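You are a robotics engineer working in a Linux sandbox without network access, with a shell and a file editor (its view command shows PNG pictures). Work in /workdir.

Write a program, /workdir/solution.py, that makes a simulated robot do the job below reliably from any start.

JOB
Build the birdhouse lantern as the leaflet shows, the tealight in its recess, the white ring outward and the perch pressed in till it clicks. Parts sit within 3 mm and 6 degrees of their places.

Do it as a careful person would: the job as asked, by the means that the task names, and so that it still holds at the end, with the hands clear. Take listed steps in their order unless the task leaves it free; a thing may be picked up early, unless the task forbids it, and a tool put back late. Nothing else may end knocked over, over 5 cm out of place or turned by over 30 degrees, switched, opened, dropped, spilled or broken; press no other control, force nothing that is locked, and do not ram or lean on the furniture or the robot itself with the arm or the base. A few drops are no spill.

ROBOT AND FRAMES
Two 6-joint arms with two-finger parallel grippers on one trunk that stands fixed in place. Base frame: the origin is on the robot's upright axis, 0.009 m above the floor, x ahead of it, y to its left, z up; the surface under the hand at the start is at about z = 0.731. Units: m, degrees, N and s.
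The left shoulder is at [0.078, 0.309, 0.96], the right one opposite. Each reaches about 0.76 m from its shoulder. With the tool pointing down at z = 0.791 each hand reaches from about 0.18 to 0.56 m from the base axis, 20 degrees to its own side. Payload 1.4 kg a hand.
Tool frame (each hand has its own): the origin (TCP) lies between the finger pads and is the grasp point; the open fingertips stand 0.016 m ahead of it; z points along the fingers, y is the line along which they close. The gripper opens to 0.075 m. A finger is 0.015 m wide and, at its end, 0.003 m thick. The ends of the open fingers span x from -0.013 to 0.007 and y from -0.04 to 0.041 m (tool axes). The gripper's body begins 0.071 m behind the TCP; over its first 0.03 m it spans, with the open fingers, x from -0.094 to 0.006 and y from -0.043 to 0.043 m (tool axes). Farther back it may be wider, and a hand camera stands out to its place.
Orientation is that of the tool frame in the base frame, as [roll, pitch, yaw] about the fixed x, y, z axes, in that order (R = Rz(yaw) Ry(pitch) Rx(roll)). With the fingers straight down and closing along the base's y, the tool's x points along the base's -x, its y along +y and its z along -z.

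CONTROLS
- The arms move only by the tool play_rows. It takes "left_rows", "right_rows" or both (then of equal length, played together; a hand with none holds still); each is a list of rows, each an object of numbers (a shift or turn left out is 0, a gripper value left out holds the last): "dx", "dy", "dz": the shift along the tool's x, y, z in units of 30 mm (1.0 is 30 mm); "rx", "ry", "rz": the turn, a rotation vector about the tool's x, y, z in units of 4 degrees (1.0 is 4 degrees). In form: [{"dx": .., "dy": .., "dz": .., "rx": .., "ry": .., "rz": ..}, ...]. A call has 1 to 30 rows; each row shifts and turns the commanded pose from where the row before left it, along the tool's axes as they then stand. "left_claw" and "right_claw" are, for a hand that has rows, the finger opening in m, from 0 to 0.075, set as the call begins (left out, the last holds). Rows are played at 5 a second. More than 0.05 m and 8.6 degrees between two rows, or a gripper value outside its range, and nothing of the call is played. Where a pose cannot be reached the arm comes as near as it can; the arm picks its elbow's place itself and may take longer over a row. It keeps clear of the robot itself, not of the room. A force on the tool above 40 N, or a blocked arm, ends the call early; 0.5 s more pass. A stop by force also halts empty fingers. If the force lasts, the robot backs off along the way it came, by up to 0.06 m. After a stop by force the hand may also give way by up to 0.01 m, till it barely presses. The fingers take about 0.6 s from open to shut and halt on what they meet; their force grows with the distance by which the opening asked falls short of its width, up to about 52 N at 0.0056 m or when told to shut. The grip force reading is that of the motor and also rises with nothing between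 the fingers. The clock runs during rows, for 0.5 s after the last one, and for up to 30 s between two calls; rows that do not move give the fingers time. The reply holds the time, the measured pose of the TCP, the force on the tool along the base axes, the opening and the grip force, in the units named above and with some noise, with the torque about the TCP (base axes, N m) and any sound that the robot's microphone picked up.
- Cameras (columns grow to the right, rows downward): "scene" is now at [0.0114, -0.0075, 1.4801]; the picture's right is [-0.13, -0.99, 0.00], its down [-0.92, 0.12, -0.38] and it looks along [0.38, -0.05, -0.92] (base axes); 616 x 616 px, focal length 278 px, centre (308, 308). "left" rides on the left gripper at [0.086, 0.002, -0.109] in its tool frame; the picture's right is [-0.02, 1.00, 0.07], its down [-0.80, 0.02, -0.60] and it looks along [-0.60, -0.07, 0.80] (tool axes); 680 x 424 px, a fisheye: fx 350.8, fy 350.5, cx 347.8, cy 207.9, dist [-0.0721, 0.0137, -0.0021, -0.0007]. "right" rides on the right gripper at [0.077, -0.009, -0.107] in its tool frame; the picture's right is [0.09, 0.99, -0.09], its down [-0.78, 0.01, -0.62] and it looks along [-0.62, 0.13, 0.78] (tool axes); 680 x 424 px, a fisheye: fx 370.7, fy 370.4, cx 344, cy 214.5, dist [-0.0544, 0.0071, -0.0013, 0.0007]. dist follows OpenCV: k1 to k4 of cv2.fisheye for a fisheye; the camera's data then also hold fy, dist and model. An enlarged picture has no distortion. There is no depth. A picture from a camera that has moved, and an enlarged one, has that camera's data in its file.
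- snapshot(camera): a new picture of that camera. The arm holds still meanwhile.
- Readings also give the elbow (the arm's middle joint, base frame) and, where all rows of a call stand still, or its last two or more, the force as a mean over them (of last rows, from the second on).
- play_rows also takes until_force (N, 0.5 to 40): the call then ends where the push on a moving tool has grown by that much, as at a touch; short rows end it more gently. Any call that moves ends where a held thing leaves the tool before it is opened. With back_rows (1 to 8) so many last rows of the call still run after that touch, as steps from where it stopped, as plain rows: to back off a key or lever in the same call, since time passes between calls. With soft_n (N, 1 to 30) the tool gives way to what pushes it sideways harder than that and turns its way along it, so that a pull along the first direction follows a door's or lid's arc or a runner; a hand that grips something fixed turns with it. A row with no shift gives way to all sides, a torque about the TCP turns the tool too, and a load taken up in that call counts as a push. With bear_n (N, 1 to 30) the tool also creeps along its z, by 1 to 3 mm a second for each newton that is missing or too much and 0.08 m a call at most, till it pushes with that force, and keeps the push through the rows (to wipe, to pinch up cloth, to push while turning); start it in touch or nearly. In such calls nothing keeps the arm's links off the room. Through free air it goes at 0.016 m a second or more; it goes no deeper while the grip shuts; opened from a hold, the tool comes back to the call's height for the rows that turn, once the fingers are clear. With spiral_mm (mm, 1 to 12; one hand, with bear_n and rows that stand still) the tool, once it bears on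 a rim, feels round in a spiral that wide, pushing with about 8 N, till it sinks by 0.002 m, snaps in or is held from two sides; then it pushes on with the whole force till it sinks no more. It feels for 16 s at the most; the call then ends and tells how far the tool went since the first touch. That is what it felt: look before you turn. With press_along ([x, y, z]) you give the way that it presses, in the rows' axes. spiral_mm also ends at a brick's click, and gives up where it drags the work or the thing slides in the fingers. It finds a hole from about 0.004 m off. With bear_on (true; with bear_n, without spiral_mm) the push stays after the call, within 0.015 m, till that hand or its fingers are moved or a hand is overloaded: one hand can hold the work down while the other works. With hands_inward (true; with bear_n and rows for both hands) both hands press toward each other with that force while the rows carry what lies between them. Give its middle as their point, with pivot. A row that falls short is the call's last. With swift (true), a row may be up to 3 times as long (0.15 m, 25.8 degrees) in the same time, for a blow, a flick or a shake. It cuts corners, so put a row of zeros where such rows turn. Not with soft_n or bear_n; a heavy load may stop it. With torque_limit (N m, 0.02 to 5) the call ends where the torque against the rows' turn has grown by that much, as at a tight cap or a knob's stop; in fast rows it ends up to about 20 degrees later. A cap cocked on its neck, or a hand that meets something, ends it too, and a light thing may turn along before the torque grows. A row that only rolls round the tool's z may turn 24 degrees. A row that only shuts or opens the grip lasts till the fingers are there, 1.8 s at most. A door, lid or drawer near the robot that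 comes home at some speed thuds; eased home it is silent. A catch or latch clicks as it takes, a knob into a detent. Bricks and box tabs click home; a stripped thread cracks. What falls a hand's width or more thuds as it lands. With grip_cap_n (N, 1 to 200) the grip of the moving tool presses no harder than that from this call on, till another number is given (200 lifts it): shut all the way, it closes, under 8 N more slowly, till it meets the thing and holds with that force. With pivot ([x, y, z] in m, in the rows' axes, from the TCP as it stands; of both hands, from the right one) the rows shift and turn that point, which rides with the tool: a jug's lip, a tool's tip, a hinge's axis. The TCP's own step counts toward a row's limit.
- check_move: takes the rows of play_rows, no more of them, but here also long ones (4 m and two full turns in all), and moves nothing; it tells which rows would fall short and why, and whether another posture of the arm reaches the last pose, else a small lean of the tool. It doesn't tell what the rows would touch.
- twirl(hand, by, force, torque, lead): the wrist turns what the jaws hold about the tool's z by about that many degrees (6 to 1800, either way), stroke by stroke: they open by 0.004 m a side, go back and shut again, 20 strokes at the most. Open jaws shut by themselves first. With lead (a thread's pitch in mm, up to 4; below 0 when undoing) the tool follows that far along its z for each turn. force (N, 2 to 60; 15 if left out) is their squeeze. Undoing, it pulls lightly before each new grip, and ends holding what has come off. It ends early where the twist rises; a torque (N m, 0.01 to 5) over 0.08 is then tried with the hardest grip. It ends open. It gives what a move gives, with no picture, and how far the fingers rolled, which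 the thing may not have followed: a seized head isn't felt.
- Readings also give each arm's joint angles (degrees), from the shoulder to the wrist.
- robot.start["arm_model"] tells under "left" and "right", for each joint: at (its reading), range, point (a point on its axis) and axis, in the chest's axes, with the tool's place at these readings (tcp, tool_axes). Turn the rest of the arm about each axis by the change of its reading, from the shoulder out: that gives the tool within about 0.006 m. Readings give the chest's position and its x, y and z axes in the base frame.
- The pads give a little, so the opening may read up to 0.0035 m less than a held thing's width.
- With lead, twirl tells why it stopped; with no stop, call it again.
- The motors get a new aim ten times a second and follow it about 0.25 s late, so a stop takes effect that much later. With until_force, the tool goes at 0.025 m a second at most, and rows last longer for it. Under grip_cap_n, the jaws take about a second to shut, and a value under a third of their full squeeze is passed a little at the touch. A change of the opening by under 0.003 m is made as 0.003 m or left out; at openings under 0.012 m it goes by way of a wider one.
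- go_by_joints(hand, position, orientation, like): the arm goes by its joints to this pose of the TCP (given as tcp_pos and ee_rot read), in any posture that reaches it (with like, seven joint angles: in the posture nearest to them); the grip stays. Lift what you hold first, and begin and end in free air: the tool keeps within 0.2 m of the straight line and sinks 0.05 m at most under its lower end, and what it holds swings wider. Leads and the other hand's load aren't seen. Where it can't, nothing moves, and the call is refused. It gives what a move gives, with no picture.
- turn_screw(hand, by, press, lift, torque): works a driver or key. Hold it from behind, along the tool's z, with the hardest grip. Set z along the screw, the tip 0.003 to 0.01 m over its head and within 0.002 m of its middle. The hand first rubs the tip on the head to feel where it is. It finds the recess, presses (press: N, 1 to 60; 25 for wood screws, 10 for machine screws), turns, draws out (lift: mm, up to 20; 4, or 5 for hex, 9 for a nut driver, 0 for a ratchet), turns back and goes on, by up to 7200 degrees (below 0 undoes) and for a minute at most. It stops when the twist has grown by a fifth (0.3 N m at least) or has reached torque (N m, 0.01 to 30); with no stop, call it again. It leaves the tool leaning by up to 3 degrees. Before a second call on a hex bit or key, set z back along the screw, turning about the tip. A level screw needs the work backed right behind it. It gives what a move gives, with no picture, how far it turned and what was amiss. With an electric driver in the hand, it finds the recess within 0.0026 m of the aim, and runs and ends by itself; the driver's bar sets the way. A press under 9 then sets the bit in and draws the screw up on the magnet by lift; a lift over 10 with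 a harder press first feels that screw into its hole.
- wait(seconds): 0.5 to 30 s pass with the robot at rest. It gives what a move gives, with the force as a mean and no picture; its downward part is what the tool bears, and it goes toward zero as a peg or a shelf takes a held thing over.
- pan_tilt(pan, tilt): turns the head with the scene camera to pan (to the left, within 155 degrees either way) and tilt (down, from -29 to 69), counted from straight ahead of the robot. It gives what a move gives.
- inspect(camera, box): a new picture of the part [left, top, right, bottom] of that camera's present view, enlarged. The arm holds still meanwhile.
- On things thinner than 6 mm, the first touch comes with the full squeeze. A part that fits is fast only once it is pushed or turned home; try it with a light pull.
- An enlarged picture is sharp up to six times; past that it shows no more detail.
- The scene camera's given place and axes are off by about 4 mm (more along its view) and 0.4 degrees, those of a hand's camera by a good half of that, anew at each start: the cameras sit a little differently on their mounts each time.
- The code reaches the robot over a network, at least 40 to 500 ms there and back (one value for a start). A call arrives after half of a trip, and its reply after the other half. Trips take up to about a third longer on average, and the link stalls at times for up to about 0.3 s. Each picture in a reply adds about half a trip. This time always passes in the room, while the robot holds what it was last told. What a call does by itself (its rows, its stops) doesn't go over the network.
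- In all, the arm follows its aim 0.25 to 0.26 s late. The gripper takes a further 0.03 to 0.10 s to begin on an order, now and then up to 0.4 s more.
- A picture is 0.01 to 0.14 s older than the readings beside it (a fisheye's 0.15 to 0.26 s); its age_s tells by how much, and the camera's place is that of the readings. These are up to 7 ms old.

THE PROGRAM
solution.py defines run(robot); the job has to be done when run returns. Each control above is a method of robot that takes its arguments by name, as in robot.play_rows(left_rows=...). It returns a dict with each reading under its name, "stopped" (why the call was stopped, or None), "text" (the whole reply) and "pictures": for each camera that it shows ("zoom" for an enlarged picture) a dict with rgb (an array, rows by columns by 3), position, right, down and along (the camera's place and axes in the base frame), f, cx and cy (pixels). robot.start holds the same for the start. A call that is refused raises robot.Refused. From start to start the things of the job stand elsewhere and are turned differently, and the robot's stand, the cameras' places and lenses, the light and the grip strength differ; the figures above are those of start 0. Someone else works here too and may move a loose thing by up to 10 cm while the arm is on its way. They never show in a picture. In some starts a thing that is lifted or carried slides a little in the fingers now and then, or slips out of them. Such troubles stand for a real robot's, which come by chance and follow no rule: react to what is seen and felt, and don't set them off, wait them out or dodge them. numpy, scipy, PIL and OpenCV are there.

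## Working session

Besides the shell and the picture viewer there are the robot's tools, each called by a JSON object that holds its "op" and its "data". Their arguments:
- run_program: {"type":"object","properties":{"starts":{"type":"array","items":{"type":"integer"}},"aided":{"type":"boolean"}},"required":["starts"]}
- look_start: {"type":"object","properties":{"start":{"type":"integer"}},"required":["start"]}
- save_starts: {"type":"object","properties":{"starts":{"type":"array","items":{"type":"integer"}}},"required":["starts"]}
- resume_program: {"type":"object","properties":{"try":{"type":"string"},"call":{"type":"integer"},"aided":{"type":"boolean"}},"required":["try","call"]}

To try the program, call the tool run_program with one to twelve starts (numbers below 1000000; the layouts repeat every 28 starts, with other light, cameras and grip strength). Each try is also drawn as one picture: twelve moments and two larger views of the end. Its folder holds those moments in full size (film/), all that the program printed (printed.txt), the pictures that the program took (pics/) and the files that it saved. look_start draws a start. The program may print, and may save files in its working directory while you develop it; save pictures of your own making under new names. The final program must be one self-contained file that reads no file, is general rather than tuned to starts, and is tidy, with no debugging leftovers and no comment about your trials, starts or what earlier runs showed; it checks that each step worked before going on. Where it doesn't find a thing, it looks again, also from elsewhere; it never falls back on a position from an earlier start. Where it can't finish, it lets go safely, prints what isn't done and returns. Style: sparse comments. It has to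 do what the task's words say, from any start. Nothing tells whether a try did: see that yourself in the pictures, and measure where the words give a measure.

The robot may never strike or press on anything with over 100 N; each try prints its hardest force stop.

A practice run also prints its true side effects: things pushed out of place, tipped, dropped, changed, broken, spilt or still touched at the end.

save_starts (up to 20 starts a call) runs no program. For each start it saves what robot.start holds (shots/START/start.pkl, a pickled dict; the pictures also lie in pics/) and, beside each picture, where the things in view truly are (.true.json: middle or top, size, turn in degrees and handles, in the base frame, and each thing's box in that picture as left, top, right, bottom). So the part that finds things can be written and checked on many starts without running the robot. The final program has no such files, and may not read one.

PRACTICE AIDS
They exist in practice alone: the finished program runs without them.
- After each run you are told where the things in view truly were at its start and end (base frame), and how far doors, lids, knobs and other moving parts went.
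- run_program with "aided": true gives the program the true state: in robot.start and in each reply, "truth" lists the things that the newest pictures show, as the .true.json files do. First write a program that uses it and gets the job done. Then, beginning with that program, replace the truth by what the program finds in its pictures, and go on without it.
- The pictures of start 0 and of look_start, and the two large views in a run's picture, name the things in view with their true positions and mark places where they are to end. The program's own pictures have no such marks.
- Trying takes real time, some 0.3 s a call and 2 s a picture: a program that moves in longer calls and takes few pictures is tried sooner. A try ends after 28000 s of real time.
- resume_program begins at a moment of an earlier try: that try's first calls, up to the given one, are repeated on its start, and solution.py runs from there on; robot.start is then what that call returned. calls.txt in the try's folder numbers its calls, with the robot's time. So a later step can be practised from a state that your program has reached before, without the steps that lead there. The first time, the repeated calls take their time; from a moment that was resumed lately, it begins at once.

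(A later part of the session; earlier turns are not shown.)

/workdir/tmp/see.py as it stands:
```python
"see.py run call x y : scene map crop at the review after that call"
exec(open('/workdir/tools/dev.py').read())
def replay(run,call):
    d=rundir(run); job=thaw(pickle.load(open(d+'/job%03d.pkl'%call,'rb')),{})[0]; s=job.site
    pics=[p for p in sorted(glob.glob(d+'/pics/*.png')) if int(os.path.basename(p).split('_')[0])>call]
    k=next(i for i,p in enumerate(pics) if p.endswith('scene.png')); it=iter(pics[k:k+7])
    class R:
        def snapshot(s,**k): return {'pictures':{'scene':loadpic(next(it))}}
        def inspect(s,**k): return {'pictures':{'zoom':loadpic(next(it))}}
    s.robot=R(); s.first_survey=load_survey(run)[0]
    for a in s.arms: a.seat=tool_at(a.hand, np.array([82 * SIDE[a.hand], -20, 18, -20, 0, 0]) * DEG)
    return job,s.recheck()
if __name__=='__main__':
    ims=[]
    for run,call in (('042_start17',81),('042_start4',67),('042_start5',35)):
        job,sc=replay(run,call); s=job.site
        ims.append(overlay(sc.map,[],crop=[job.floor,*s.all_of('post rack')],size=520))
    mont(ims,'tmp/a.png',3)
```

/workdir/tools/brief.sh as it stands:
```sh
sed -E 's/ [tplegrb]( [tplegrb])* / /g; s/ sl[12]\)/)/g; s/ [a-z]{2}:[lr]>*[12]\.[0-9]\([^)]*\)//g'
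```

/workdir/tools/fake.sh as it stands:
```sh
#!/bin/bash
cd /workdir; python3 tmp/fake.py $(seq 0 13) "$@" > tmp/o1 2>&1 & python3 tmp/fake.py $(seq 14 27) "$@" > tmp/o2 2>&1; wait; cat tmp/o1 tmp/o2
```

```bash
cd /workdir && cat tmp/fake.py tmp/see.py tools/dev.py; (time tools/fake.sh | bash tools/brief.sh) 2>&1 | cut -c1-260
```

```text
< truncated: earlier output is in /tmp/bash_jobs.1000/aaf0149fd4ff/stdout >
oden bird')[0]; add('bird','bird',t['centre'],0,t['yaw'],(0.0047,0,0))
    t=g('battery tealight')[0]; add('tealight','tealight',t['centre'],0,0)
    t=g('perch')[0]; add('perch','perch',t['centre'],0.007,t['yaw']+90,(0.0165,0,0))
    return P,sc,z0

def shapefit(make,free,items,iters=(2,1.5,1,.7,.5,.3,.3),minsup=0.4,par=None):
    "make(**par)->{kind:Shape}; items: (list of (view,part,blockers), doubts)"
    import inspect
    par={**{k:float(p.default) for k,p in inspect.signature(make).parameters.items()},**(par or {})}; free=free.split() if free else list(par); n=len(free); p0=dict(par)
    homes=[{b:b.seat for b in D} for _,D in items]
    for sp in iters:
        base=make(**par); dE={k:[] for k in base}
        for k in free:
            for eps in (0.01,-0.01,0.002):
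                alt=make(**{**par,k:par[k]+eps})
                if all(alt[j].edges.shape==base[j].edges.shape and abs(alt[j].edges[:,0]-base[j].edges[:,0]).max()<3e-4 for j in base): break
            else: print('bad',k); alt=base
            for j in base: dE[j].append((alt[j].edges[:,0]-base[j].edges[:,0])/eps)
        key={j:{e.tobytes():i for i,e in enumerate(base[j].edges)} for j in base}
        H=np.eye(n)/2.**2; g=H@np.array([p0[k]-par[k] for k in free]); sups=[]
        for (L,D),hm in zip(items,homes):
            for v,p,b in L: p.shape=base.get(p.kind,p.shape)
            ts=[t for v,p,b in L if len((t:=Track(v,p,[p,*b])).edges)]
            if not ts: sups.append(0); continue
            fit(ts,D,(sp,),hm); sups.append(np.mean([t.support for t in ts]))
            if sups[-1]<minsup: continue
            J=[];A=[]
            for t in ts:
                J.append(np.hstack([t.rates(b) for b in D])); a=np.zeros((len(t.edges),n))
                if t.part.kind in base:
                    idx=[key[t.part.kind][e.tobytes()] for e in t.edges]; f=lambda P:(t.view.project(t.part.place(P))*t.normal).sum(1)
                    for k in range(n): a[:,k]=(f(t.edges[:,0]+dE[t.part.kind][k][idx]*0.01)-f(t.edges[:,0]))/0.01
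                A.append(a)
            J=np.vstack(J);A=np.vstack(A); miss,w=np.hstack([t.misses() for t in ts])
            Hb=np.linalg.inv(block_diag(*D.values()))+J.T@(J*w[:,None]); C=A.T@(J*w[:,None])
            H+=A.T@(A*w[:,None])-C@np.linalg.solve(Hb,C.T); g+=A.T@(w*miss)
        x=np.linalg.solve(H,g)
        for k,name in enumerate(free): par[name]+=np.clip(x[k],-2,2)
    sd=np.sqrt(np.diag(np.linalg.inv(H)))
    print(' '.join('%s=%.2f(%.2f)'%(k,par[k],sd[i]) for i,k in enumerate(free)),np.round(sups,2))
    return par,sups
exec(open('/workdir/exp/hook.py').read())
def rundir(r): return sorted(glob.glob('/workdir/runs/'+(r if 'start' in r else '*_start'+r)))[-1]
def load_look(r,n): return thaw(pickle.load(open(rundir(r)+'/look%03d.pkl'%int(n),'rb')),{})
def load_survey(f,level=None):
    f=rundir(f.replace('runs/','')); s=int(f.split('start')[1]); P,sc,z0=truth_parts(s)
    if os.path.exists(f+'/data.pkl'):
        d=pickle.load(open(f+'/data.pkl','rb')); ps=[d['scene']]+d['tiles']
    else: ps=[loadpic(p) for p in sorted(glob.glob(f+'/pics/*.png'))[3:10]]
    w,*tiles=[View.of(p) for p in ps]; L=[]
    S=Survey([w,*tiles],level or z0,[Part('plate',np.eye(4))]); S.wide=w
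    return S,L,P,sc,s
def look_items(run,ns,kinds,joint=False,least=0.15):
    "items for shapefit from saved looks"
    items=[]
    for n in ns:
        job,(views,parts,unsure,*more)=load_look(run,n); s=job.site; s.study(views,parts,unsure,*more); B=[*s.things,*s.arms]
        if joint:
            for v in views: v.ride(None)
            items.append(([(v,p,B) for v in views for p in parts],{**{v:v.doubt([3,3,3,1,1,1]) for v in views},**{p:leeway(p) for p in parts}})); continue
        for v in views:
            for t in s.tracks(v,[p for p in parts if p.kind in kinds]):
                if t.extent>least:
                    w=View(v.rgb,v.T,v.f,v.centre,v.dist); items.append(([(w,t.part,B)],{w:w.doubt([3,3,3,.4,.4,.4],t.part.T)}))
    return items
Still running in the background as job /tmp/bash_jobs.1000/aaf0149fd4ff (pid 28333).
```

```bash
cd /workdir && cat tmp/fake.py | head -80; cat tmp/o1 tmp/o2 | bash tools/brief.sh | cut -c1-260; ps aux | grep python | head
```

```text
"kinematic stand-in: fake.py [starts] [from=kind]"
exec(open('/workdir/tools/dev.py').read())
OUT=[]; W={'w':0}
class Fake:
    Refused=ZeroDivisionError
    def __init__(s,n):
        s.start=pickle.load(open(f'/workdir/shots/{n}/start.pkl','rb')); s.T={h:tool_of(s.start,h) for h in HANDS}; s.o={h:.075 for h in HANDS}; s.t=0
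    def play_rows(s,**k):
        r={'stopped':None,'text':'heard: snap'}
        for h in HANDS:
            for row in k.get(h+'_rows',()):
                v=np.array(list(row.values())); assert norm(v[:3])*.03<=.05 and norm(v[3:])*4<=8.6,v
                s.T[h]=s.T[h]@pose(v[:3]*.03,turn(v[3:]*4*DEG)); s.t+=.2
                if joint_room(h,s.T[h])<-2*DEG and OUT[-1:]!=['LIMIT']: OUT.append('LIMIT')
            if h+'_claw' in k: s.o[h]=k[h+'_claw'] or (W['w'] or (s.o[h] if W['job'].site.arms[HANDS.index(h)].load else 0))
            r|={h+'_tcp_pos':s.T[h][:3,3],h+'_ee_rot':Rotation.from_matrix(s.T[h][:3,:3]).as_euler('xyz',degrees=True),h+'_grip_width':s.o[h],h+'_wrist_force':[0,0,0],h+'_wrist_torque':[0,0,0]}
        return r
def make_job(s):
    job=W['job']=Job(Fake(s)); P,sc,z0=truth_parts(s); site=job.site; site.parts=list(P.values()); site.scale=sc; site.level=z0; job.floor=P['floor']
    for k,p in P.items():
        if p.kind=='post': p.ride(P['post rack'])
        if p.kind in WALLS: p.ride(P['wall rack'])
    f=f'/workdir/tmp/leaf{s}.pkl'
    if not os.path.exists(f): pickle.dump([(l.seat,l.scale) for l in find_leaflets(site.head,z0)],open(f,'wb'))
    site.leaflets=[Part('leaflet',*a) for a in pickle.load(open(f,'rb'))]
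    if os.path.exists(f:=f'/workdir/tmp/clut{s}.pkl'): site.clutter=[object.__new__(Clutter)]; site.clutter[0].__dict__=pickle.load(open(f,'rb'))
    site.first_places={p:p.at(p.T) for p in site.parts if not p.parent}
    return job
def text(p):
    G=p.grasps.T[p.holds]; pit=lambda T:round(np.degrees(np.arctan2(-T[2,0],-T[2,2])))
    return '%s:%s%s%.1f(%d,%d%s%s)'%(p.part.kind[:2],p.arm.hand[0],'>'*len(p.meetings)+'_'*(not p.seat.parent),p.cost,pit(p.part.T@G[0]),pit(p.seat.T@G[-1]),(' sk%d/%d'%tuple(np.round(p.skew/DEG)) if p.skew.any() else '')+' EDGE'*int(p.part.kind in WALLS and p.grasps.widths[p.holds].max()>.01),' sl%d'%(p.slide*1000) if p.slide else '')
Site.look=lambda s,parts,*a,**k:{p:1.0 for p in parts}
def pre(s,arm,part,grasps,k,*a): W['w']=grasps.widths[k]
wrap_method(Job,'clasp',pre,lambda *a:W.update(w=0))
wrap_method(Job,'fetch',lambda s,p:OUT.append(text(p) if p.cost>1.5 or 'all' in sys.argv else p.part.kind[0]))
Site.recheck=lambda *a:None
wrap_method(Job,'drag',lambda s,arm,root,T,shift,f:OUT.append('DRAG(%s %d %d dip%.0f tilt%.0f head%.0f at %s)'%(root.kind[:3],*(shift[:2]*1000),np.arcsin(-T[2,2])/DEG,np.arcsin(T[2,1])/DEG,np.arctan2(T[1,2],T[0,2])/DEG,((apply(T,Z*FINGERTIP)-root.middle)*1000).round())))
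wrap_method(Job,'shove',lambda s,p:OUT.append('SHOVE(%s by %s %s%.1f: %.0f %.0f %.0f)'%(p.seat.kind[:4],p.part.kind[:3],p.arm.hand[0],p.cost,*((g:=gap(s.site.first_places[p.part.chain[-1]].T,p.seat.T))[:2]*1000),g[5]/DEG)))
SAFE=[]
wrap_method(Planner,'safety',None,lambda s,r,*a:SAFE.append(r))
wrap_method(Planner,'route',lambda *a:SAFE.clear(),lambda s,r,c,arm,T:max(SAFE)<0 and OUT.append('tight%s%.0f'%(arm.hand[0],max(SAFE)*1000)))
_print=print
def print(*a,**k):
    if not str(a[0]).startswith('   press'): _print(*a,**k)
def teleport(job,kind):
    if kind=='entrance wall' and not job.front: job.front=min((1,-1),key=job.rehearse)
    part=([p for p in job.loose(kind) if isinstance(p.parent,Arm)] or job.loose(kind))[0]; seat=job.free_seats(kind)[0][0]
    part.parent,part.seat,part.home=seat.parent,seat.seat,seat.seat
    for a in job.site.arms: a.load=None
def reset(job):
    for a in job.site.arms:
        a.aim=job.site.robot.T[a.hand]=tool_at(a.hand, np.array([82 * SIDE[a.hand], -20, 18, -20, 0, 0]) * DEG); a.note(job.site.robot.play_rows())
if __name__=='__main__':
  only=[a for a in sys.argv[1:] if not a.isdigit() and a!='all']
  for s in [int(a) for a in sys.argv[1:] if a.isdigit()] or range(28):
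    job=make_job(s); OUT.clear(); t=time.time(); reset(job)
    while job.undone() and len(OUT)<40:
        kind=job.undone()[0]
        if only and kind[:3] not in only: teleport(job,kind); continue
        try: job.step(kind)
        except Trouble as e:
            OUT.append('<<%s>>'%str(e).upper()); teleport(job,kind); reset(job); job.planner.flops.clear()
    print(s,*OUT,*['ASTRAY' for r in job.site.parts if 'rack' in r.kind and job.planner.burden(r,0,0)],'%.0fs'%(time.time()-t),flush=True)
0 po:l>>7.6(40,40) en:r3.1(0,0 sk5/0) DRAG(per 0 -30 dip64 tilt25 head70 at [ 6. 16. -6.]) pe:r_4.3(0,0) bi:r>6.3(40,60) 105s
1 pe:l_4.6(0,0) pe:r3.1(40,40) 51s
2 SHOVE(wall by low r1.7: -40 0 -21) pe:r_7.8(0,0) pe:l4.4(40,40) 104s
3 SHOVE(floo by low l0.0: 0 40 -22) en:l5.1(40,40 sk10/6) pe:r_6.7(-10,-10) pe:l4.3(40,40) 172s
4 bi:r>6.2(30,-50) 35s
5 en:l>>8.6(60,30 sk0/6) ga:r4.1(60,60 sk-10/6) pe:r_7.1(10,10) pe:r3.4(0,0) 45s
6 SHOVE(post by pos l2.2: -20 0 0) po:r4.4(60,60 sk-5/0) po:l4.5(60,60) lo:r>5.3(-40,40 sl10) pe:r_4.5(0,0) bi:l>6.3(30,80) 56s
14 en:r>4.6(50,60) pe:r3.2(-10,-10) 37s
15 lo:r3.4(50,50 sk0/-6) SHOVE(wall by ent r2.0: -17 10 0) lo:l6.7(60,60 sk-10/-6 sl10) ga:l>13.2(70,40 sk-15/6) pe:l3.8(40,40) 82s
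16 en:r4.7(50,50 sk-5/6) pe:r_6.2(0,0) pe:l4.4(40,40) 44s
17 DRAG(tea -14 25 dip48 tilt28 head-34 at [  5. -17.   7.]) te:l3.6(40,40 sl3) pe:r_4.2(0,0) 77s
18 lo:r7.1(70,70 sk0/6 sl30) SHOVE(wall by gab r8.3: -40 0 -10) SHOVE(roof by roo l0.0: -45 78 -25) SHOVE(wall by gab r2.3: -78 45 -45) lo:l>6.0(50,50 sl10) SHOVE(wall by gab r1.3: -20 0 -10) en:l6.6(60,60 sk-15/-6) tightl-3 ro:l>6.3(-40,40) 204s
19 en:r4.3(0,0 sk5/6) 37s
20 po:r7.9(50,50 sk-15/0) po:l>>9.1(40,60) lo:r5.2(40,40 sl30) en:r4.9(20,20 sk5/6) ga:r3.1(50,50 sk5/6) pe:r_4.7(20,20) bi:l3.3(50,50) 45s
21 SHOVE(post by pos l5.9: -35 20 0) po:l4.5(60,60) po:l>>10.3(60,50) lo:r>5.4(-40,40 sl10) pe:r_5.1(-10,-10) pe:l3.0(40,40) bi:l>5.6(-20,80) 56s
agent    28474  0.0  0.0   4320  2648 ?        S    03:37   0:00 grep python
```

```bash
cd /workdir && sed -n 150,580p src/h_plan.py
```

```text
def tool_for(part, seat, distance):
    """The pose of the tool that holds the part this far short of its seat."""
    return drawn_out(seat, distance) @ inverse(part.seat)


def skewed(T, centre, angle):
    return pose(centre, turn(Z * angle)) @ shifted(T, -centre)


def swept(hand, T, shift, sag=0.0):
    """The tool T with its fingertips shifted over the bench. It turns as the arm swings and steepens as it comes nearer."""
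    tip = apply(T, Z * FINGERTIP)
    a, b = ((point - arm_base(hand)) * (1, 1, 0) for point in (tip, tip + shift))
    R = turn(np.cross(unit(a), unit(b))) @ turn(np.cross(Z, unit(a)) * (4 * (norm(a) - norm(b)) - sag)[..., None])
    return pose(tip + shift, R) @ shifted(T, -tip)


def slide_way(A, B):
    """Poses of a thing that slides over the bench from A to B."""
    return nudged(A, np.linspace(0, 1, 5)[:, None] * gap(A, B) * (1, 1, 0, 0, 0, 1))


def attitudes(heading, dip, roll):
    return Rotation.from_euler("ZYZ", np.c_[heading, 90 + dip, roll], degrees=True).as_matrix()


# ---------------------------------------------------------------- plans and routes

HANDOVER_COST, RELAY_COST, DRAG_COST, SHOVE_COST, ASTRAY_COST, STUCK_COST = 3.5, 2.5, 2.5, 3, 14, 40
RELAYED = ("tealight", "perch", "roof")
# the moves from its first place that are tried for a thing: lengths (mm), steps between their directions, and turns (degrees)
SHOVES = {"post rack": ((20, 40), 30, (9,)), "wall rack": ((20, 40, 90), 30, (10, 21, 45)),
          "floor": ((40, 80), 45, (22,)), "roof": ((50, 90, 130), 30, (25,))}
MOST_RACK_SHIFT, MOST_RACK_TURN, SLOT_PLAY = 0.044, 26 * DEG, 5.5 * DEG


@dataclasses.dataclass
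class Plan:
    """How a part gets to a seat: the arm that picks it up, the grasps in turn, and where it changes hands."""

    cost: float
    part: Part
    grasps: Grasps = None
    arm: Arm = None
    holds: tuple = ()
    meetings: tuple = ()
    skew: tuple = (0, 0)
    seat: Part = None
    slide: float = 0.0
    placing: float = 0.0


class Planner:
    def __init__(self, site):
        self.site, self.flops, self.goals = site, [], []

    def gaps(self, arm, T, opening, things):
        """The free space around each ball of the arm with its tool at T, and the balls' radii."""
        (middles, radii), (limbs, girths) = hand_balls(opening), limb_balls(arm.hand, T)
        points, radii = np.concatenate([apply(T, middles), limbs[:, 3:]], 1), np.r_[radii, girths[3:]]
        return self.distance(points, things) - radii, radii

    def distance(self, points, things):
        found = points[..., 2] - self.site.level
        for thing in (*things, *self.site.clutter):
            found = np.minimum(found, thing.distance(points))
        return found

    def cost(self, arm, stations, opening, things):
        """The cost of each way of taking the tool through the stations: endless if out of reach or blocked."""
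        cost = np.max([posture_cost(arm.hand, T) for T in stations], 0)
        crowding, opening = np.zeros(len(cost)), np.broadcast_to(opening, len(cost))
        for T in stations:
            k = np.flatnonzero(np.isfinite(cost + crowding))
            if len(k):
                gaps, radii = self.gaps(arm, T[k], opening[k], things)
                crowding[k] = np.maximum(crowding[k], 0.7 * shortfall(gaps[:, radii < 0.005].min(1), 0.0003, 0.004)
                                         + 2.5 * shortfall(gaps[:, radii > 0.005].min(1), 0.004, 0.03))
        return cost + crowding

    def floored(self, T):
        """The tool at T, raised a little if its fingertips would meet the bench."""
        height = apply(T, FINGERTIPS)[..., 2].min(-1) - self.site.level
        return shifted(T, np.clip(0.0014 - height, 0, MOST_RAISE)[..., None] * Z)

    def approach(self, T):
        """The stations of a tool that picks something up at T, or sets it down there."""
        return [self.floored(T), backed(T, 0.02), backed(T, STANDOFF), shifted(T, Z * LIFT)]

    def skews(self, part):
        """The turns and leans that the shutting fingers may give a part, with their costs. A rack turns along."""
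        most, rate = {"tealight": (0, 0), "bird": (20, 0.6), "post": (15, 0.3)}.get(part.kind, (30, 0.3))
        yaws, leans = np.arange(-most, most + 1, 5) * DEG, [0]
        if part.home is not None:
            yaws = [0]
        elif part.parent:
            turned = gap(self.site.first_places[part.parent].T, part.parent.T)[5]
            yaws = yaws[(yaws == 0) | (abs(turned + yaws) < MOST_RACK_TURN)]
            if part.kind in WALLS:
                leans += [side * SLOT_PLAY - part.T[2, 1] for side in (1, -1)]
        return sorted((abs(yaw) / DEG * rate + 8 * abs(lean), (yaw, lean)) for yaw in yaws for lean in leans)

    def picks(self, arm, part, grasps):
        """For each grasp, the cost of picking the part up with it, and the skew that brings it into reach."""
        costs, skews = np.full(len(grasps.T), np.inf), np.zeros((len(grasps.T), 2))
        if part.held:
            costs[-1] = 0 if part.parent is arm else np.inf
            return costs, skews
        for extra, skew in self.skews(part):
            k = np.flatnonzero((costs > extra) & (extra < costs.min() + 4))
            T, openings = grasps.skewed(part, k, *skew)
            cost = extra + self.cost(arm, self.approach(T), openings, self.site.standing)
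            better = cost < costs[k]
            costs[k[better]], skews[k[better]] = cost[better], skew
        return costs + grasps.costs + grasps.shunned, skews

    def places(self, arm, seats, grasps, things):
        """For each grasp, the cost of putting the part in the best of the seats, that seat, and how far it slides."""
        ways, perch = list(itertools.product(seats, SLIDES.get(seats[0].kind, (0,)))), seats[0].kind == "perch"
        costs = np.full((len(ways), len(grasps.T)), np.inf)
        for cost, (seat, slide) in zip(costs, ways):
            k = np.flatnonzero(costs.min(0) > 60 * slide + 0.3)
            T, above = (drawn_out(seat, d) @ grasps.T[k] for d in (slide, depth_of(seat) + HOVER))
            sight = unit(apply(T, arm.lens.seat[:3, 3]) - seat.origin)
            stations = [T, above, backed(T, 0.035)] + [shifted(above, Z * SHOWN)] * perch
            cost[k] = (self.cost(arm, stations, grasps.openings[k] - 0.004, things) + 60 * slide + 0.6 * (1 + T[:, 2, 2])
                       + (1.5 * (sight @ way_out(seat) < 0.3) if perch else shortfall(norm(sight[:, :2]), -0.1, 0.35)))
        if perch and np.isfinite(costs.min()):
            way, k = np.unravel_index(costs.argmin(), costs.shape)
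            costs += self.backing(arm.other, seats[0], [*things, arm.at(ways[way][0].T @ grasps.T[k])])[0]
        return costs.min(0) + grasps.shunned, [ways[k] for k in costs.argmin(0)]

    def touches(self, arm, R, points, way, things):
        """Poses that set the shut fingertips on the points in these attitudes to push that way, with their costs."""
        tips = apply(pose(R=R), FINGERTIPS)
        T = pose(points - tips[np.arange(len(R)), (tips @ way).argmax(1)], R)
        stations = [shifted(T, -way * d) for d in (0.004, HOVER)]
        return self.cost(arm, stations, 0, things) + 0.7 * shortfall(R[:, :, 2] @ way, 0.1, 1) ** 0.5, T

    def backing(self, arm, seat, things):
        """The cost and the pose of setting the shut fingers against the house right behind the perch."""
        R = attitudes(*grid(range(0, 360, 10), range(5, 81, 10), range(0, 360, 20)).T)
        costs, T = self.touches(arm, R[R[:, :, 2] @ way_out(seat) > 0.1], seat.place((0.088, 0, 0)), way_out(seat), things)
        return costs.min(), T[costs.argmin()]

    def handover(self, giver, grasps, first, second):
        """The cost of handing the part from one grasp to the other, and the giving tool's pose for it."""
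        taker, across = giver.other, inverse(grasps.T[first]) @ grasps.T[second]
        T = meeting_poses(giver.hand)
        cost = posture_cost(giver.hand, T) + posture_cost(taker.hand, T @ across)
        cost[apply(T @ across, -WRIST_TO_TCP)[:, 1] * SIDE[taker.hand] < 0.07] = np.inf
        T = T[cheapest(cost, 12)]
        cost = sum(self.cost(arm, [tool, tool @ pose(-Z * STANDOFF)], grasps.openings[k], self.site.standing)
                   for arm, tool, k in ((giver, T, first), (taker, T @ across, second)))
        return (cost.min(), T[cost.argmin()]) if len(T) else (np.inf, None)

    def relay(self, part, grasps, picks, places):
        """The plan to set the part down where it can best be taken anew, with the cost of its whole way."""
        things, rest = [t for t in self.site.things if t is not part], resting(part.kind, part.scale)[0]
        x, y, yaw = grid(np.arange(0.26, 0.57, 0.05), np.arange(-0.4, 0.41, 0.05), np.arange(0, 360, 30) * DEG).T
        spots = pose(np.c_[x, y, 0 * x + self.site.level], turn(yaw[:, None] * Z)) @ rest
        points = apply(spots, part.shape.points[::3] * part.scale)
        free = np.min([thing.distance(points).min(1) for thing in things + self.site.clutter], 0) > 0.012
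        spots = spots[free & self.site.on_bench(points).all(1)]
        middles, radii = hand_balls(grasps.openings)
        heights = (apply(rest @ grasps.T, middles)[..., 2] - radii).min(1)

        def visits(ways, drop=0.0):
            """For each spot, the cheapest of these grasps there: its cost, its arm and its number."""
            blocked, above = np.where(heights + drop < -MOST_RAISE, np.inf, 0), shifted(spots, Z * drop)
            options = [(costs[k], arm, k) for arm, costs in ways.items() for k in cheapest(costs + blocked, 5)]
            table = np.array([np.full(len(spots), np.inf)] + [
                cost + self.cost(arm, self.approach(above @ grasps.T[k])[::2], grasps.openings[k], things)
                for cost, arm, k in options])
            return table.min(0), [([None] + options)[i] for i in table.argmin(0)]

        down, choices = visits({arm: costs for arm, (costs, _) in picks.items()}, 0.006 * part.held)
        total = RELAY_COST + down + visits({arm: costs + grasps.costs for arm, (costs, _) in places.items()})[0]
        if not np.isfinite(total).any():
            return Plan(np.inf, part)
        _, arm, k = choices[total.argmin()]
        return Plan(total.min(), part, grasps, arm, [k], (), picks[arm][1][k], part.at(spots[total.argmin()]))

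    def free_place(self, arm):
        """A place on the bench where the arm can lay its load as it holds it."""
        part, things = arm.load, self.site.standing
        options = grid(np.arange(0.26, 0.57, 0.05), np.arange(-0.4, 0.41, 0.05), range(-60, 61, 30), (50, 70, 90), (-90, 0, 90))
        T = pose(options[:, :3] * (1, 1, 0), attitudes(*options[:, 2:].T))
        points, (middles, radii) = apply(T @ part.seat, part.shape.points * part.scale), hand_balls(arm.opening + SPARE)
        rise = self.site.level - np.minimum(points[..., 2].min(1), (apply(T, middles)[..., 2] - radii).min(1) - 0.005)
        T, points = shifted(T, rise[:, None] * Z), points[:, ::3] + rise[:, None, None] * Z
        crowded = np.min([thing.distance(points).min(1) for thing in things + self.site.clutter], 0) < 0.015
        cost = 40 * points[..., 2].mean(1) + 20 * (crowded | ~self.site.on_bench(points).all(1))
        cost += self.cost(arm, self.approach(T), arm.opening + SPARE, things)
        if not np.isfinite(cost.min()):
            raise Trouble(f"there is no place for the {part.kind}")
        return part.at(T[cost.argmin()] @ part.seat)

    def plan(self, part, grasps, picks, places):
        """The cheapest way to the seat: straight there, by way of the bench, or changing hands once or twice."""
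        best = Plan(np.inf, part)
        for changes, arm in itertools.product(range(1 if part.kind in RELAYED[:2] else 3), self.site.arms):
            (first, skews), (last, ways) = picks[arm], places[arm.other if changes == 1 else arm]
            for cost, holds in grasps.chains(first + HANDOVER_COST * changes, last, changes, best.cost):
                if cost >= best.cost - 0.2:
                    break
                pairs = zip((arm, arm.other), holds, holds[1:])
                meetings = [self.handover(giver, grasps, a, b) for giver, a, b in pairs]
                cost += sum(extra for extra, _ in meetings)
                if cost < best.cost:
                    best = Plan(cost, part, grasps, arm, holds, [T for _, T in meetings], skews[holds[0]], *ways[holds[-1]])
        picking, placing = (min(costs.min() for costs, _ in ways.values()) for ways in (picks, places))
        if part.kind in RELAYED and best.cost > picking + placing + RELAY_COST:
            best = min(best, self.relay(part, grasps, picks, places), key=lambda plan: plan.cost)
        return dataclasses.replace(best, placing=placing)

    def plans(self, parts, seat_groups):
        """A table of plans for taking each of these like parts to each group of seats."""
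        grasps, arms = Grasps(parts[0], self.flops), self.site.arms
        things = [thing for thing in self.site.things if [thing] != parts]
        picks = [{arm: self.picks(arm, part, grasps) for arm in arms} for part in parts]
        places = [{arm: self.places(arm, seats, grasps, things) for arm in arms} for seats in seat_groups]
        return [[self.plan(part, grasps, pick, place) for place in places] for part, pick in zip(parts, picks)]

    def shifts(self, part):
        """The shifts by which a part can slide over the bench."""
        shifts = np.array([length * way for length in np.arange(0.03, 0.19, 0.03) for way in around(X, Y, 15)])
        points = part.place(part.shape.points)[:, None] + shifts * np.linspace(0, 1, 8)[:, None, None, None]
        others = [thing for thing in self.site.things if thing is not part] + self.site.clutter
        gaps = np.min([thing.distance(points) for thing in others], (0, 2))
        return shifts[(gaps.min(0) >= np.minimum(gaps[0], 0.004)) & self.site.on_bench(part.middle + shifts)]

    def purchase(self, part, way, R, on_top):
        """Where fingertips in these attitudes touch down to slide a part that way, and the cost of that.

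        The tealight is pressed beside and beyond its flame, since it tips if pressed near its leading edge.
        """
        if not on_top:
            line = np.linspace(part.middle, part.middle - 0.12 * way, 61)
            return np.r_[line[part.distance(line) < 0.009][-1, :2], self.site.level], 0
        if part.kind == "tealight":
            heading = unit(R[:, :, 2] * (1, 1, 0))
            out = unit(heading - np.cross(Z, heading) * np.sign(R[:, 2, 1:2]))
            return part.place(Z * 0.0186) + 0.0125 * out, 2 * shortfall(-out @ way, 0.2, 1)
        points = part.place(part.shape.points)
        return points[(points[:, 2] - 0.1 * norm(points - part.middle + 0.006 * way)).argmax()], 0

    def drag(self, part, shift, rather_on_top):
        """The cost of sliding a part with the shut fingers, the arm, its first pose and the force to press with."""
        R = attitudes(*grid(range(-90, 91, 8), range(20, 81, 4), range(0, 360, 15)).T)
        options, others = [], [thing for thing in self.site.things if thing is not part]
        for arm, on_top in itertools.product(self.site.arms, (False, True)):
            points, extra = self.purchase(part, unit(shift), R, on_top)
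            costs, T = self.touches(arm, R, points, -Z, self.site.things)
            costs += extra + 3 * (on_top != rather_on_top)
            if len(k := cheapest(costs, 150)):
                costs, T = costs[k], T[k]
                lenses = apply(T, arm.lens.seat[:3, 3])
                costs += 6 * np.any([thing.hides(part.middle + 0 * lenses, lenses) for thing in others], 0)
                for share, sag in itertools.product((0, 0.3, 0.6, 1), (0, 4 * DEG * on_top)):
                    cost = self.cost(arm, [shifted(swept(arm.hand, T, share * shift, sag), Z * 0.004)], 0, others)
                    costs += np.minimum(cost, 20 if sag else np.inf) / 10
                options.append((costs.min(), arm, T[costs.argmin()], 8 if on_top else 0))
        return min(options, key=lambda option: option[0], default=(np.inf, None, None, 0))

    def burden(self, rack, kind, limit):
        """The cost of emptying a rack, parts of that kind first, as far as it is under the limit.

        A rack that is far from its first place has to go back before it is empty.
        """
        parts = sorted((part for part in self.site.parts if part.parent is rack), key=lambda part: -part.origin[0])
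        step = gap(self.site.first_places[rack].T, rack.T)
        astray = abs(step[5]) > MOST_RACK_TURN or norm(step[:3]) > MOST_RACK_SHIFT
        total = astray * (ASTRAY_COST if parts[1:] else STUCK_COST)
        for part in parts:
            if astray and part.kind != kind:
                total += ASTRAY_COST / 2
            elif total < limit:
                grasps = plain_grasps(part.kind, part.scale)
                total += min(STUCK_COST, *(self.picks(arm, part, grasps)[0].min() for arm in self.site.arms))
        return total

    def handles(self, root):
        """Plans for gripping a thing, or the posts and walls that stand in it, in groups."""
        for part, arm in itertools.product(self.site.riders(root), self.site.arms):
            if part.kind in ("post", "roof", *WALLS):
                grasps = plain_grasps(part.kind, part.scale)
                costs, skews = self.picks(arm, part, grasps)
                if len(best := cheapest(costs, 60)):
                    yield [Plan(costs[k] + 2 * (part.kind == "post"), part, grasps, arm, [k], (), skews[k]) for k in best]

    def best_handle(self, root, way, handles):
        """The plan for taking the root along the way by the best of the handles."""
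        best, home = Plan(np.inf, root), root.seat
        for plans in handles:
            part, grasps, k = plans[0].part, plans[0].grasps, [plan.holds[0] for plan in plans]
            costs = np.array([plan.cost for plan in plans])
            for root.seat in way[2::2]:
                costs += self.cost(plans[0].arm, self.approach(part.T @ grasps.T[k])[::2], grasps.openings[k], self.site.things) / 2
            root.seat = home
            if costs.min() < best.cost:
                best = dataclasses.replace(plans[costs.argmin()], cost=costs.min(), seat=root.at(way[-1]))
        return best

    def shove(self, root, burden, ignored=()):
        """The plan for gripping a thing and sliding it over the bench, if that lessens the burden enough."""
        first, home, handles = self.site.first_places.get(root, root).T, root.seat, list(self.handles(root))
        others = [thing for thing in self.site.things if thing.chain[-1] not in (root, *ignored)] + self.site.clutter
        (lengths, fan, yaws), best, choice = SHOVES[root.kind], burden(np.inf) - SHOVE_COST, None
        shifts = [0 * X] + [length / 1000 * way for length in lengths for way in around(X, Y, fan)]
        goals = [shifted(first @ upright(0 * Z, yaw * DEG), shift)
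                 for shift in shifts for yaw in np.r_[0, yaws, np.negative(yaws)]]
        efforts = [norm(gap(home, T) * np.repeat([20, 2], 3)) + 4 * sum(alike(T, old, 0.004) for old in self.goals) ** 2
                   for T in goals]
        for effort, goal in sorted(zip(efforts, goals), key=lambda entry: entry[0]):
            if effort > best:
                break
            way = slide_way(home, goal)
            gaps = np.min([thing.distance(apply(way, root.shape.points * root.scale)) for thing in others], (0, 2))
            if gaps.min() >= min(gaps[0], 0.004):
                root.seat = way[-1]
                cost, root.seat = effort + burden(best - effort), home
                if cost < best and cost + (plan := self.best_handle(root, way, handles)).cost / 3 < best:
                    best, choice = cost + plan.cost / 3, plan
        return choice

    def escapes(self, arm, q, strays):
        """The posture q, others with the hand higher, nearer, drawn back or swung out, and so many roomy ones."""
        tool, (swing, lift) = tool_at(arm.hand, q), np.eye(6)[:2] * DEG
        inward = unit((arm_base(arm.hand) - tool[:3, 3]) * (1, 1, 0))
        poses = shifted(tool, np.array([5 * Z, 11 * Z, 16 * Z, 6 * Z + 8 * inward, 14 * (Z + inward), -8 * tool[:3, 2]]) / 100)
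        postures = [q, *joints_of(arm.hand, poses[joint_room(arm.hand, poses) > 0])[0], q - 15 * lift, q - 35 * lift,
                    q + (25 * SIDE[arm.hand] - 0.3 * q[0] / DEG) * swing]
        if strays:
            steps = np.random.default_rng(0).normal(0, 16 * DEG, (400, 6))
            steps = steps[joint_room(arm.hand, tool_at(arm.hand, q + steps)) > 0]
            room = [self.clearance(arm, tool_at(arm.hand, q + share * steps)) - 0.04 * share for share in (0.15, 0.4, 0.7, 1)]
            postures += list(q + steps[cheapest(-np.min(room, 0), strays)])
        return postures

    def ways(self, arm, start, goal):
        """Sequences of postures from start to goal, the plain and short ones first."""
        for strays in (0, 6):
            ways = [np.array([start, a, b, goal])
                    for a, b in itertools.product(self.escapes(arm, start, strays), self.escapes(arm, goal, strays))]
            ways += [np.array([start, a, (a + b) / 2 - np.eye(6)[1] * 30 * DEG, b, goal]) for _, a, b, _ in ways]
            yield from sorted(ways, key=lambda way: norm(np.diff(way, axis=0) * (1, 1, 1, 0.5, 0.5, 0.2)).sum())

    def route(self, arm, T):
        """Commanded poses that take the tool to T clear of everything."""
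        trials = []
        for way in self.ways(arm, *(joints_of(arm.hand, read)[0] for read in (arm.aim, arm.setting(T)))):
            path = joint_path(arm.hand, way)
            trials.append((self.safety(arm, path, T), path))
            if trials[-1][0] > 0:
                break
        safety, path = best_first(trials)[0]
        if safety < -0.02:
            raise Trouble(f"no clear way for the {arm.hand} hand")
        return path[1:]

    def clearance(self, arm, T):
        """The free space around the arm and its load for each pose of its tool."""
        things = [thing for thing in self.site.things if thing is not arm.load] + [arm.other]
        gaps = self.gaps(arm, T, arm.opening, things)[0].min(1)
        if arm.load:
            points = apply(T @ arm.load.seat, arm.load.shape.points * arm.load.scale)
            gaps = np.minimum(gaps, self.distance(points, things).min(1))
        return gaps

    def safety(self, arm, path, end):
        """By how much the path keeps more than the wanted distance, which is less near its ends."""
        dense = np.concatenate([nudged(path[:-1], gap(path[:-1], path[1:]) * t)[:, None] for t in (0, 0.5)], 1)
        dense = np.concatenate([dense.reshape(-1, 4, 4), path[-1:]])
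        T = nudged(dense, np.linspace(gap(path[0], arm.T), gap(path[-1], end), len(dense)))
        gaps = self.clearance(arm, T)
        travelled = np.r_[0, np.cumsum(norm(gap(T[:-1], T[1:]) * np.repeat([1, 0.06], 3)))]
        first, last = np.minimum(gaps, 0.7 * gaps)[[0, -1]]
        wanted = np.minimum(first + 0.15 * travelled, last + 0.15 * (travelled[-1] - travelled))
        wanted = np.minimum(wanted - 0.003, 0.03)
        return (gaps - wanted).min() - 0.02 * (gaps < np.minimum(wanted, 0.003)).any()

    def lookout(self, arm, focus, stations):
        """A pose out of the other arm's way from which the arm's camera sees the focus."""
        side, eye = SIDE[arm.hand], self.site.head.origin
        swing, out, up, veer, roll = grid(np.arange(0, 81, 16) * DEG * side, (0.17, 0.24, 0.32), (-0.04, 0.02, 0.09),
                                          (-0.5, 0, 0.5), np.arange(0, 360, 30) * DEG).T
        points = arm_base(arm.hand) + np.c_[out * np.cos(swing), out * np.sin(swing), up]
        z = unit(focus - points)
        y = unit(np.cross(Z, z))
        R = np.stack([np.cross(y, z), y, z], -1) @ turn(roll[:, None] * Z) @ turn(veer[:, None] * X + 0.35 * Y)
        T = np.concatenate([[arm.T], pose(points, R)])
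        cost = posture_cost(arm.hand, T) + 2 * norm(T[:, :3, 3] - focus) + np.r_[-0.4, abs(veer)]
        sight = unit(apply(inverse(T), focus) - arm.lens.seat[:3, 3])
        cost += 5 * ((sight[:, 0] < -0.5) | (sight[:, 0] > -0.12) | (sight[:, 2] < 0.75))
        T, cost = T[np.isfinite(cost)], cost[np.isfinite(cost)]
        lenses = apply(T, arm.lens.seat[:3, 3])
        cost += np.any([part.hides(focus + 0 * lenses, lenses) for part in self.site.parts], 0)
        middles, radii = hand_balls(WIDE_OPEN)
        few, (limbs, girths) = (radii > 0.005) | (np.arange(len(radii)) % 5 == 0), limb_balls(arm.hand, T)
        points, radii = np.concatenate([apply(T, middles[few]), limbs[:, 4:]], 1), np.r_[radii[few], girths[4:]]
        others = np.concatenate([apply(stations, middles[few]), limb_balls(arm.other.hand, stations)[0][:, 7:]], 1)
        cost += 4 * shortfall((KDTree(others.reshape(-1, 3)).query(points)[0] - radii).min(1), 0.06, 0.16)
        cost += 3 * shortfall((self.distance(points, self.site.things) - radii).min(1), 0.02, 0.045)
        for ray in unit(np.r_[stations[:, :3, 3], [focus]] - eye):
            cost += 0.6 * shortfall((norm(np.cross(points - eye, ray)) - radii).min(1) + 0.05, 0, 0.12)
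        if not np.isfinite(cost.min()):
            raise Trouble(f"no free place for the {arm.hand} hand")
        return T[cost.argmin()]


@functools.cache
def meeting_poses(hand):
    """Tool poses at which this hand can offer a part to the other."""
    side = SIDE[hand]
    options = grid((0.32, 0.4), [0], (0.96, 1.03), np.arange(20, 140, 20) * -side, range(-20, 61, 20), range(0, 360, 30))
    T = pose(options[:, :3], attitudes(*options[:, 3:].T))
    return T[(posture_cost(hand, T) < 0.5) & (apply(T, -WRIST_TO_TCP)[:, 1] * side > 0.07)]


def joint_path(hand, postures):
    """Tool poses along straight lines between the postures, no farther apart than a row may be."""
    path = [tool_at(hand, postures[:1])]
    for a, b in zip(postures, postures[1:]):
        poses = tool_at(hand, np.linspace(a, b, 13))
        steps = gap(poses[:-1], poses[1:]) * 12
        count = int(np.ceil(max(norm(steps[:, :3]).max() / 0.04, norm(steps[:, 3:]).max() / (7.5 * DEG)) - 1e-6))
        if count:
            path.append(tool_at(hand, np.linspace(a, b, count + 1)[1:]))
    return np.concatenate(path + [tool_at(hand, postures[-1:])])
```

```bash
cd /workdir && grep -E "^(PLAN|SHOVE|shoved|DRAG|dragged|Setback|HUNT|END|UNDONE|TROUBLE)" runs/060_start71/log.txt | cut -c1-170; sed -n 1,75p src/c_kit.py
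```

```text
PLAN c17 t103 cpu29 tealight 0.2 right [[0.0, 0.0, 16.0]] pitch 20 20 skew 0/0 slide 0.0015 [0. 0.] 
PLAN c81 t208 cpu36 post 0.0 right [[0.0, 0.0, 74.0]] pitch 10 10 skew 0/0 slide 0 [-53.  44.] 
PLAN c117 t269 cpu42 post 0.0 right [[0.0, 0.0, 74.0]] pitch 20 20 skew 0/0 slide 0 [-53. -44.] 
PLAN c155 t327 cpu46 post 0.1 right [[0.0, 0.0, 74.0]] pitch 20 20 skew 0/0 slide 0 [53. 44.] 
PLAN c193 t386 cpu49 post 0.2 right [[0.0, 0.0, 74.0]] pitch 50 50 skew 0/0 slide 0 [ 53. -44.] 
SHOVE c232 wall rack low r 9.6 (45 -78 10)
shoved (48 -57 13)
SHOVE c257 wall rack low r 4.7 (0 -90 10)
Setback: the low wall has shifted
SHOVE c263 wall rack low r 5.1 (0 -90 10)
shoved (2 -88 10)
PLAN c288 t783 cpu181 low wall 2.3 right [[0.0, 0.0, 73.0]] pitch 50 50 skew 0/-12 slide 0 [52.  0.] 
PLAN c333 t887 cpu192 low wall 4.8 right [[-26.0, 0.0, 76.0]] pitch 60 60 skew 0/0 slide 0.02 [-53.   0.] 
Setback: the low wall has slid in the hand
PLAN c367 t960 cpu196 low wall 3.8 right [[-44.0, -0.0, 62.0], [0.0, 0.0, 74.0]] pitch 60 50 skew 0/0 slide 0 [-53.   0.] 
PLAN c417 t1100 cpu217 entrance wall 0.9 right [[0.0, 0.0, 111.0]] pitch 70 70 skew 0/0 slide 0 [ 0. 44.] 
Setback: the entrance wall has shifted
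PLAN c422 t1133 cpu223 entrance wall 2.4 right [[0.0, 0.0, 111.0]] pitch 70 70 skew 0/12 slide 0 [ 0. 44.] 
PLAN c466 t1242 cpu232 gable wall 9.8 right [[-17.0, 0.0, 103.0]] pitch 70 70 skew -20/0 slide 0 [  0. -44.] 
PLAN c524 t1391 cpu240 perch 6.2 left [[-34.0, 0.0, 0.0]] pitch 40 40 skew 0/0 slide 0 [ 0. -2.] 
PLAN c577 t1525 cpu245 roof 0.3 left [[0.0, 0.0, 72.0]] pitch 40 40 skew 0/0 slide 0.002 [0. 0.] 
PLAN c619 t1598 cpu250 bird 1.6 right [[3.0, 0.0, 30.0]] pitch 20 21 skew 0/0 slide 0.001 [0. 0.] 
UNDONE []
END calls 728 scale 1.049 level 0.7469


# ---------------------------------------------------------------- the kit, at nominal size (mm)

WALLS = ("low wall", "gable wall", "entrance wall")
SIDEWAYS, LENGTHWAYS = np.array([X, Z, -Y]), np.array([Y, Z, X])
SOCKETS = [(50, 42), (-50, 42), (-50, -42), (50, -42)]
RACK_SOCKETS = [(-80, -33), (-80, 33), (-20, -33), (-20, 33)]
RACK_SLOTS = [(-56, -32), (56, -32), (-56, 32), (56, 32)]
GABLE = [(-44, 0), (44, 0), (44, 93.1), (0, 124), (-44, 93.1)]
POST = [(-10, -10), (10, -10), (10, -2.5), (5.4, -2.5), (5.4, 2.5), (10, 2.5), (10, 10), (2.5, 10), (2.5, 5.4),
        (-2.5, 5.4), (-2.5, 10), (-10, 10)]
SLOPES = [(-75.8, 5.6), (-75.8, 0), (0, 53.1), (75.8, 0), (75.8, 5.6), (0, 58.8)]
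BIRD = [(-30.1, 39.6), (-28, 34.3), (-24.5, 27.8), (-19.5, 21.6), (-14, 17.3), (-9, 15.1), (-2.5, 14.2), (4, 14.9), (9, 16.9),
        (14, 20.6), (17.8, 25.8), (20, 32.3), (20.8, 38.3), (19.5, 42.8), (16, 46.3), (11.3, 48), (7, 46.8), (3.6, 43.3),
        (1, 38.6), (-1.5, 35.1), (-5, 33.3), (-10, 32.9), (-16, 33.9), (-22, 36.3), (-27, 39)]
WING = [(-16.3, 28), (-13, 24), (-7.5, 20.7), (-3.5, 19.7), (1.5, 21.6), (7.2, 25.8), (5, 28.2), (-1.5, 30.2), (-13, 29.3)]
FINGER_FACE = [(6.3, -58), (6.3, 12), (4.3, 14), (-1.7, 14), (-9.1, 11.5), (-27.7, -9), (-52.7, -31), (-94, -58)]
FINGER_BACK = [(3.6, -55), (23.9, -55), (6.3, -11), (2.8, 12), (0.2, 14), (0, 12)]
LEAFLET_FACE = np.array([X, [0, 0.5, 0.866], [0, -0.866, 0.5]])


def heart(height):
    t = np.linspace(2 * np.pi, 0, 28, endpoint=False)
    up = 13 * np.cos(t) - 5 * np.cos(2 * t) - 2 * np.cos(3 * t) - np.cos(4 * t)
    return np.c_[16 * np.sin(t) ** 3, up] * 1.06 + (0, height)


def board(outline, colour=None, half=2.0):
    return Prism(outline, -half, half, colour, SIDEWAYS)


def rod(diameter, sides, low, high, colour=None):
    return Prism(ring(diameter, sides=sides), low, high, colour, LENGTHWAYS)


def finger(side):
    splay = turn(np.array([2.9, 0, -0.25]) * side * DEG)
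    return Shape([Prism(FINGER_FACE, *sorted((-0.5 * side, -2.1 * side)), None, SIDEWAYS @ splay.T),
                  Prism(FINGER_BACK, *sorted((4.3 * side, 6.8 * side)), None, [side * Y, Z, side * X])])


SHAPES = {
    "floor": Shape([Prism(oblong(150, 134, 7), 0, 16, "brown")],
                   [Prism(oblong(13.3, 13.3, centre=c), 3.6, 16) for c in SOCKETS] + [Prism(ring(41), 10.5, 16)]),
    "post rack": Shape([Prism(oblong(210, 110, 6), 0, 16)],
                       [Prism(oblong(13.3, 13.3, centre=c), 3.6, 16) for c in RACK_SOCKETS]
                       + [Prism(ring(7.4, (60, 0), 12), 6, 16)]),
    "wall rack": Shape([Prism(oblong(220, 110, 6), 0, 19)], [Prism(oblong(93, 5.5, centre=c), 5, 19) for c in RACK_SLOTS]),
    "tealight": Shape([Prism(ring(38), 0, 18.6, "white"), Prism(ring(7.4, sides=12), 18.6, 32)]),
    "post": Shape([Prism(POST, 0, 80), Prism(oblong(11.6, 11.6), -11, 0)]),
    "low wall": Shape([board(oblong(72.4, 80, centre=(0, 40)), "teal")], [board(heart(48))]),
    "gable wall": Shape([board(GABLE, "green")], [board(heart(68))]),
    "entrance wall": Shape([board(GABLE, "yellow")], [board(ring(28.4, (0, 72))), board(ring(6.2, (0, 40), 12))]),
    "perch": Shape([rod(5.45, 12, 0, 6.3), rod(3.6, 12, 6.3, 7.3), rod(16.3, 6, -3.5, -0.55, "red"), rod(15.2, 6, -4.1, 0, "red"),
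                    rod(8.2, 12, -24, -4.1), rod(16.15, 6, -39.6, -24.6, "red"), rod(14.9, 6, -40.2, -24, "red")]),
    "roof": Shape([board(SLOPES, "red", 61.8), Prism(oblong(16, 125.8), 53.8, 74.2, "white")],
                  [Prism(ring(7, sides=12), 62, 74.2)]),
    "bird": Shape([board(BIRD, "blue", 6.3), board(WING, None, 6.6), board([(20, 36), (26.3, 38.2), (20, 40.6)], None, 2.5),
                   Prism(ring(6, sides=12), 0, 11), Prism(ring(13, sides=12), 11, 16)]),
    "leaflet": Shape([Prism(oblong(440, 322, centre=(0, 161)), -3, 0, "white", LEAFLET_FACE)],
                     [Prism(oblong(420, 139, centre=(0, up)), -0.5, 0, None, LEAFLET_FACE) for up in (80, 219)]),
    "plate": Shape([Prism(oblong(320, 874), 790, 861), Prism(oblong(80, 80, centre=(-30, 0)), 861, 1400),
                    *(Prism(ring(90, (60, y), 8), 861, 920) for y in (300, -300))]),
    "finger": finger(1),
    "thumb": finger(-1),
    "palm": Shape([Prism(oblong(100, 90, centre=(-44, 0)), -88, -57), Prism(ring(60, (-44, 0), 12), -195, -88),
                   Prism(oblong(30, 36, centre=(-80, 0)), -112, -88), Prism(oblong(90, 18, centre=(30, 0)), -128, -112),
                   Prism(oblong(36, 44, centre=(96, 0)), -144, -112)]),
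}
SYMMETRY = {"floor": 180, "roof": 180, "gable wall": 180, "low wall": 180, "post rack": 180, "tealight": 15}


def spot(x, y, z, yaw, scale):
    return upright(np.array([x, y, z]) * scale / 1000, yaw * DEG)
```

```bash
cd /workdir; cat tmp/o1 tmp/o2 | bash tools/brief.sh | cut -c1-260; ps aux | grep fake | head -3
```

```text
0 po:l>>7.6(40,40) en:r3.1(0,0 sk5/0) DRAG(per 0 -30 dip64 tilt25 head70 at [ 6. 16. -6.]) pe:r_4.3(0,0) bi:r>6.3(40,60) 105s
1 pe:l_4.6(0,0) pe:r3.1(40,40) 51s
2 SHOVE(wall by low r1.7: -40 0 -21) pe:r_7.8(0,0) pe:l4.4(40,40) 104s
3 SHOVE(floo by low l0.0: 0 40 -22) en:l5.1(40,40 sk10/6) pe:r_6.7(-10,-10) pe:l4.3(40,40) 172s
4 bi:r>6.2(30,-50) 35s
5 en:l>>8.6(60,30 sk0/6) ga:r4.1(60,60 sk-10/6) pe:r_7.1(10,10) pe:r3.4(0,0) 45s
6 SHOVE(post by pos l2.2: -20 0 0) po:r4.4(60,60 sk-5/0) po:l4.5(60,60) lo:r>5.3(-40,40 sl10) pe:r_4.5(0,0) bi:l>6.3(30,80) 56s
7 en:r>>7.8(50,60) pe:l_9.0(20,20) pe:r5.3(10,10) 49s
8 po:l6.4(50,50 sk-5/0) pe:l3.9(40,40) 38s
9 lo:l3.6(-30,-30 sl10) pe:r3.4(40,40) bi:l5.1(10,10) 31s
10 SHOVE(wall by low r3.3: -20 -35 -21) en:r>>9.0(60,70 sl10) pe:r_8.9(20,20) pe:l5.4(10,10) bi:r3.6(50,50) 84s
11 DRAG(tea -75 -129 dip36 tilt-35 head6 at [11. 12.  8.]) te:r3.8(40,40 sl3) po:l>>9.6(50,50) SHOVE(floo by low r0.0: -80 0 0) pe:l_7.8(-20,-20) pe:l3.0(40,40) 217s
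12 SHOVE(wall by low r0.3: -40 0 10) SHOVE(floo by low l0.0: 0 0 22) pe:r3.4(40,40) 237s
14 en:r>4.6(50,60) pe:r3.2(-10,-10) 37s
15 lo:r3.4(50,50 sk0/-6) SHOVE(wall by ent r2.0: -17 10 0) lo:l6.7(60,60 sk-10/-6 sl10) ga:l>13.2(70,40 sk-15/6) pe:l3.8(40,40) 82s
16 en:r4.7(50,50 sk-5/6) pe:r_6.2(0,0) pe:l4.4(40,40) 44s
17 DRAG(tea -14 25 dip48 tilt28 head-34 at [  5. -17.   7.]) te:l3.6(40,40 sl3) pe:r_4.2(0,0) 77s
18 lo:r7.1(70,70 sk0/6 sl30) SHOVE(wall by gab r8.3: -40 0 -10) SHOVE(roof by roo l0.0: -45 78 -25) SHOVE(wall by gab r2.3: -78 45 -45) lo:l>6.0(50,50 sl10) SHOVE(wall by gab r1.3: -20 0 -10) en:l6.6(60,60 sk-15/-6) tightl-3 ro:l>6.3(-40,40) 204s
19 en:r4.3(0,0 sk5/6) 37s
20 po:r7.9(50,50 sk-15/0) po:l>>9.1(40,60) lo:r5.2(40,40 sl30) en:r4.9(20,20 sk5/6) ga:r3.1(50,50 sk5/6) pe:r_4.7(20,20) bi:l3.3(50,50) 45s
21 SHOVE(post by pos l5.9: -35 20 0) po:l4.5(60,60) po:l>>10.3(60,50) lo:r>5.4(-40,40 sl10) pe:r_5.1(-10,-10) pe:l3.0(40,40) bi:l>5.6(-20,80) 56s
22 DRAG(tea -120 0 dip36 tilt-51 head6 at [10. 15.  6.]) SHOVE(wall by low r1.2: -40 0 -21) en:r>6.4(40,70 sk0/6) DRAG(per -103 -60 dip60 tilt21 head46 at [28. 15. -3.]) pe:r_4.8(20,20) 167s
23 pe:l3.6(40,40) bi:r>8.0(-10,30) 41s
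24 SHOVE(post by pos l2.0: -35 -20 9) po:l>>8.0(40,40) ga:r3.9(60,60) pe:r_5.0(20,20) pe:r3.1(40,40) ro:l>6.5(40,70) bi:r>7.6(20,90) 72s
25 po:l>>7.9(30,50) lo:r>5.3(-30,50 sl10) en:r>>7.6(20,40) bi:l>6.9(-20,60) 45s
26 DRAG(tea -120 0 dip28 tilt-50 head-2 at [12. 12.  8.]) SHOVE(floo by low l0.0: 0 -80 -22) pe:r3.5(0,0) tightl-6 tightl-2 288s
27 pe:l7.3(-10,-10 sk10/0) tightr-2 bi:l8.8(30,30 sk-10/0) 65s
agent    28338  0.0  0.1   5260  4196 ?        S    03:27   0:00 /bin/bash tools/fake.sh
agent    28694  0.0  0.0   4320  2664 ?        S    03:49   0:00 grep fake
```

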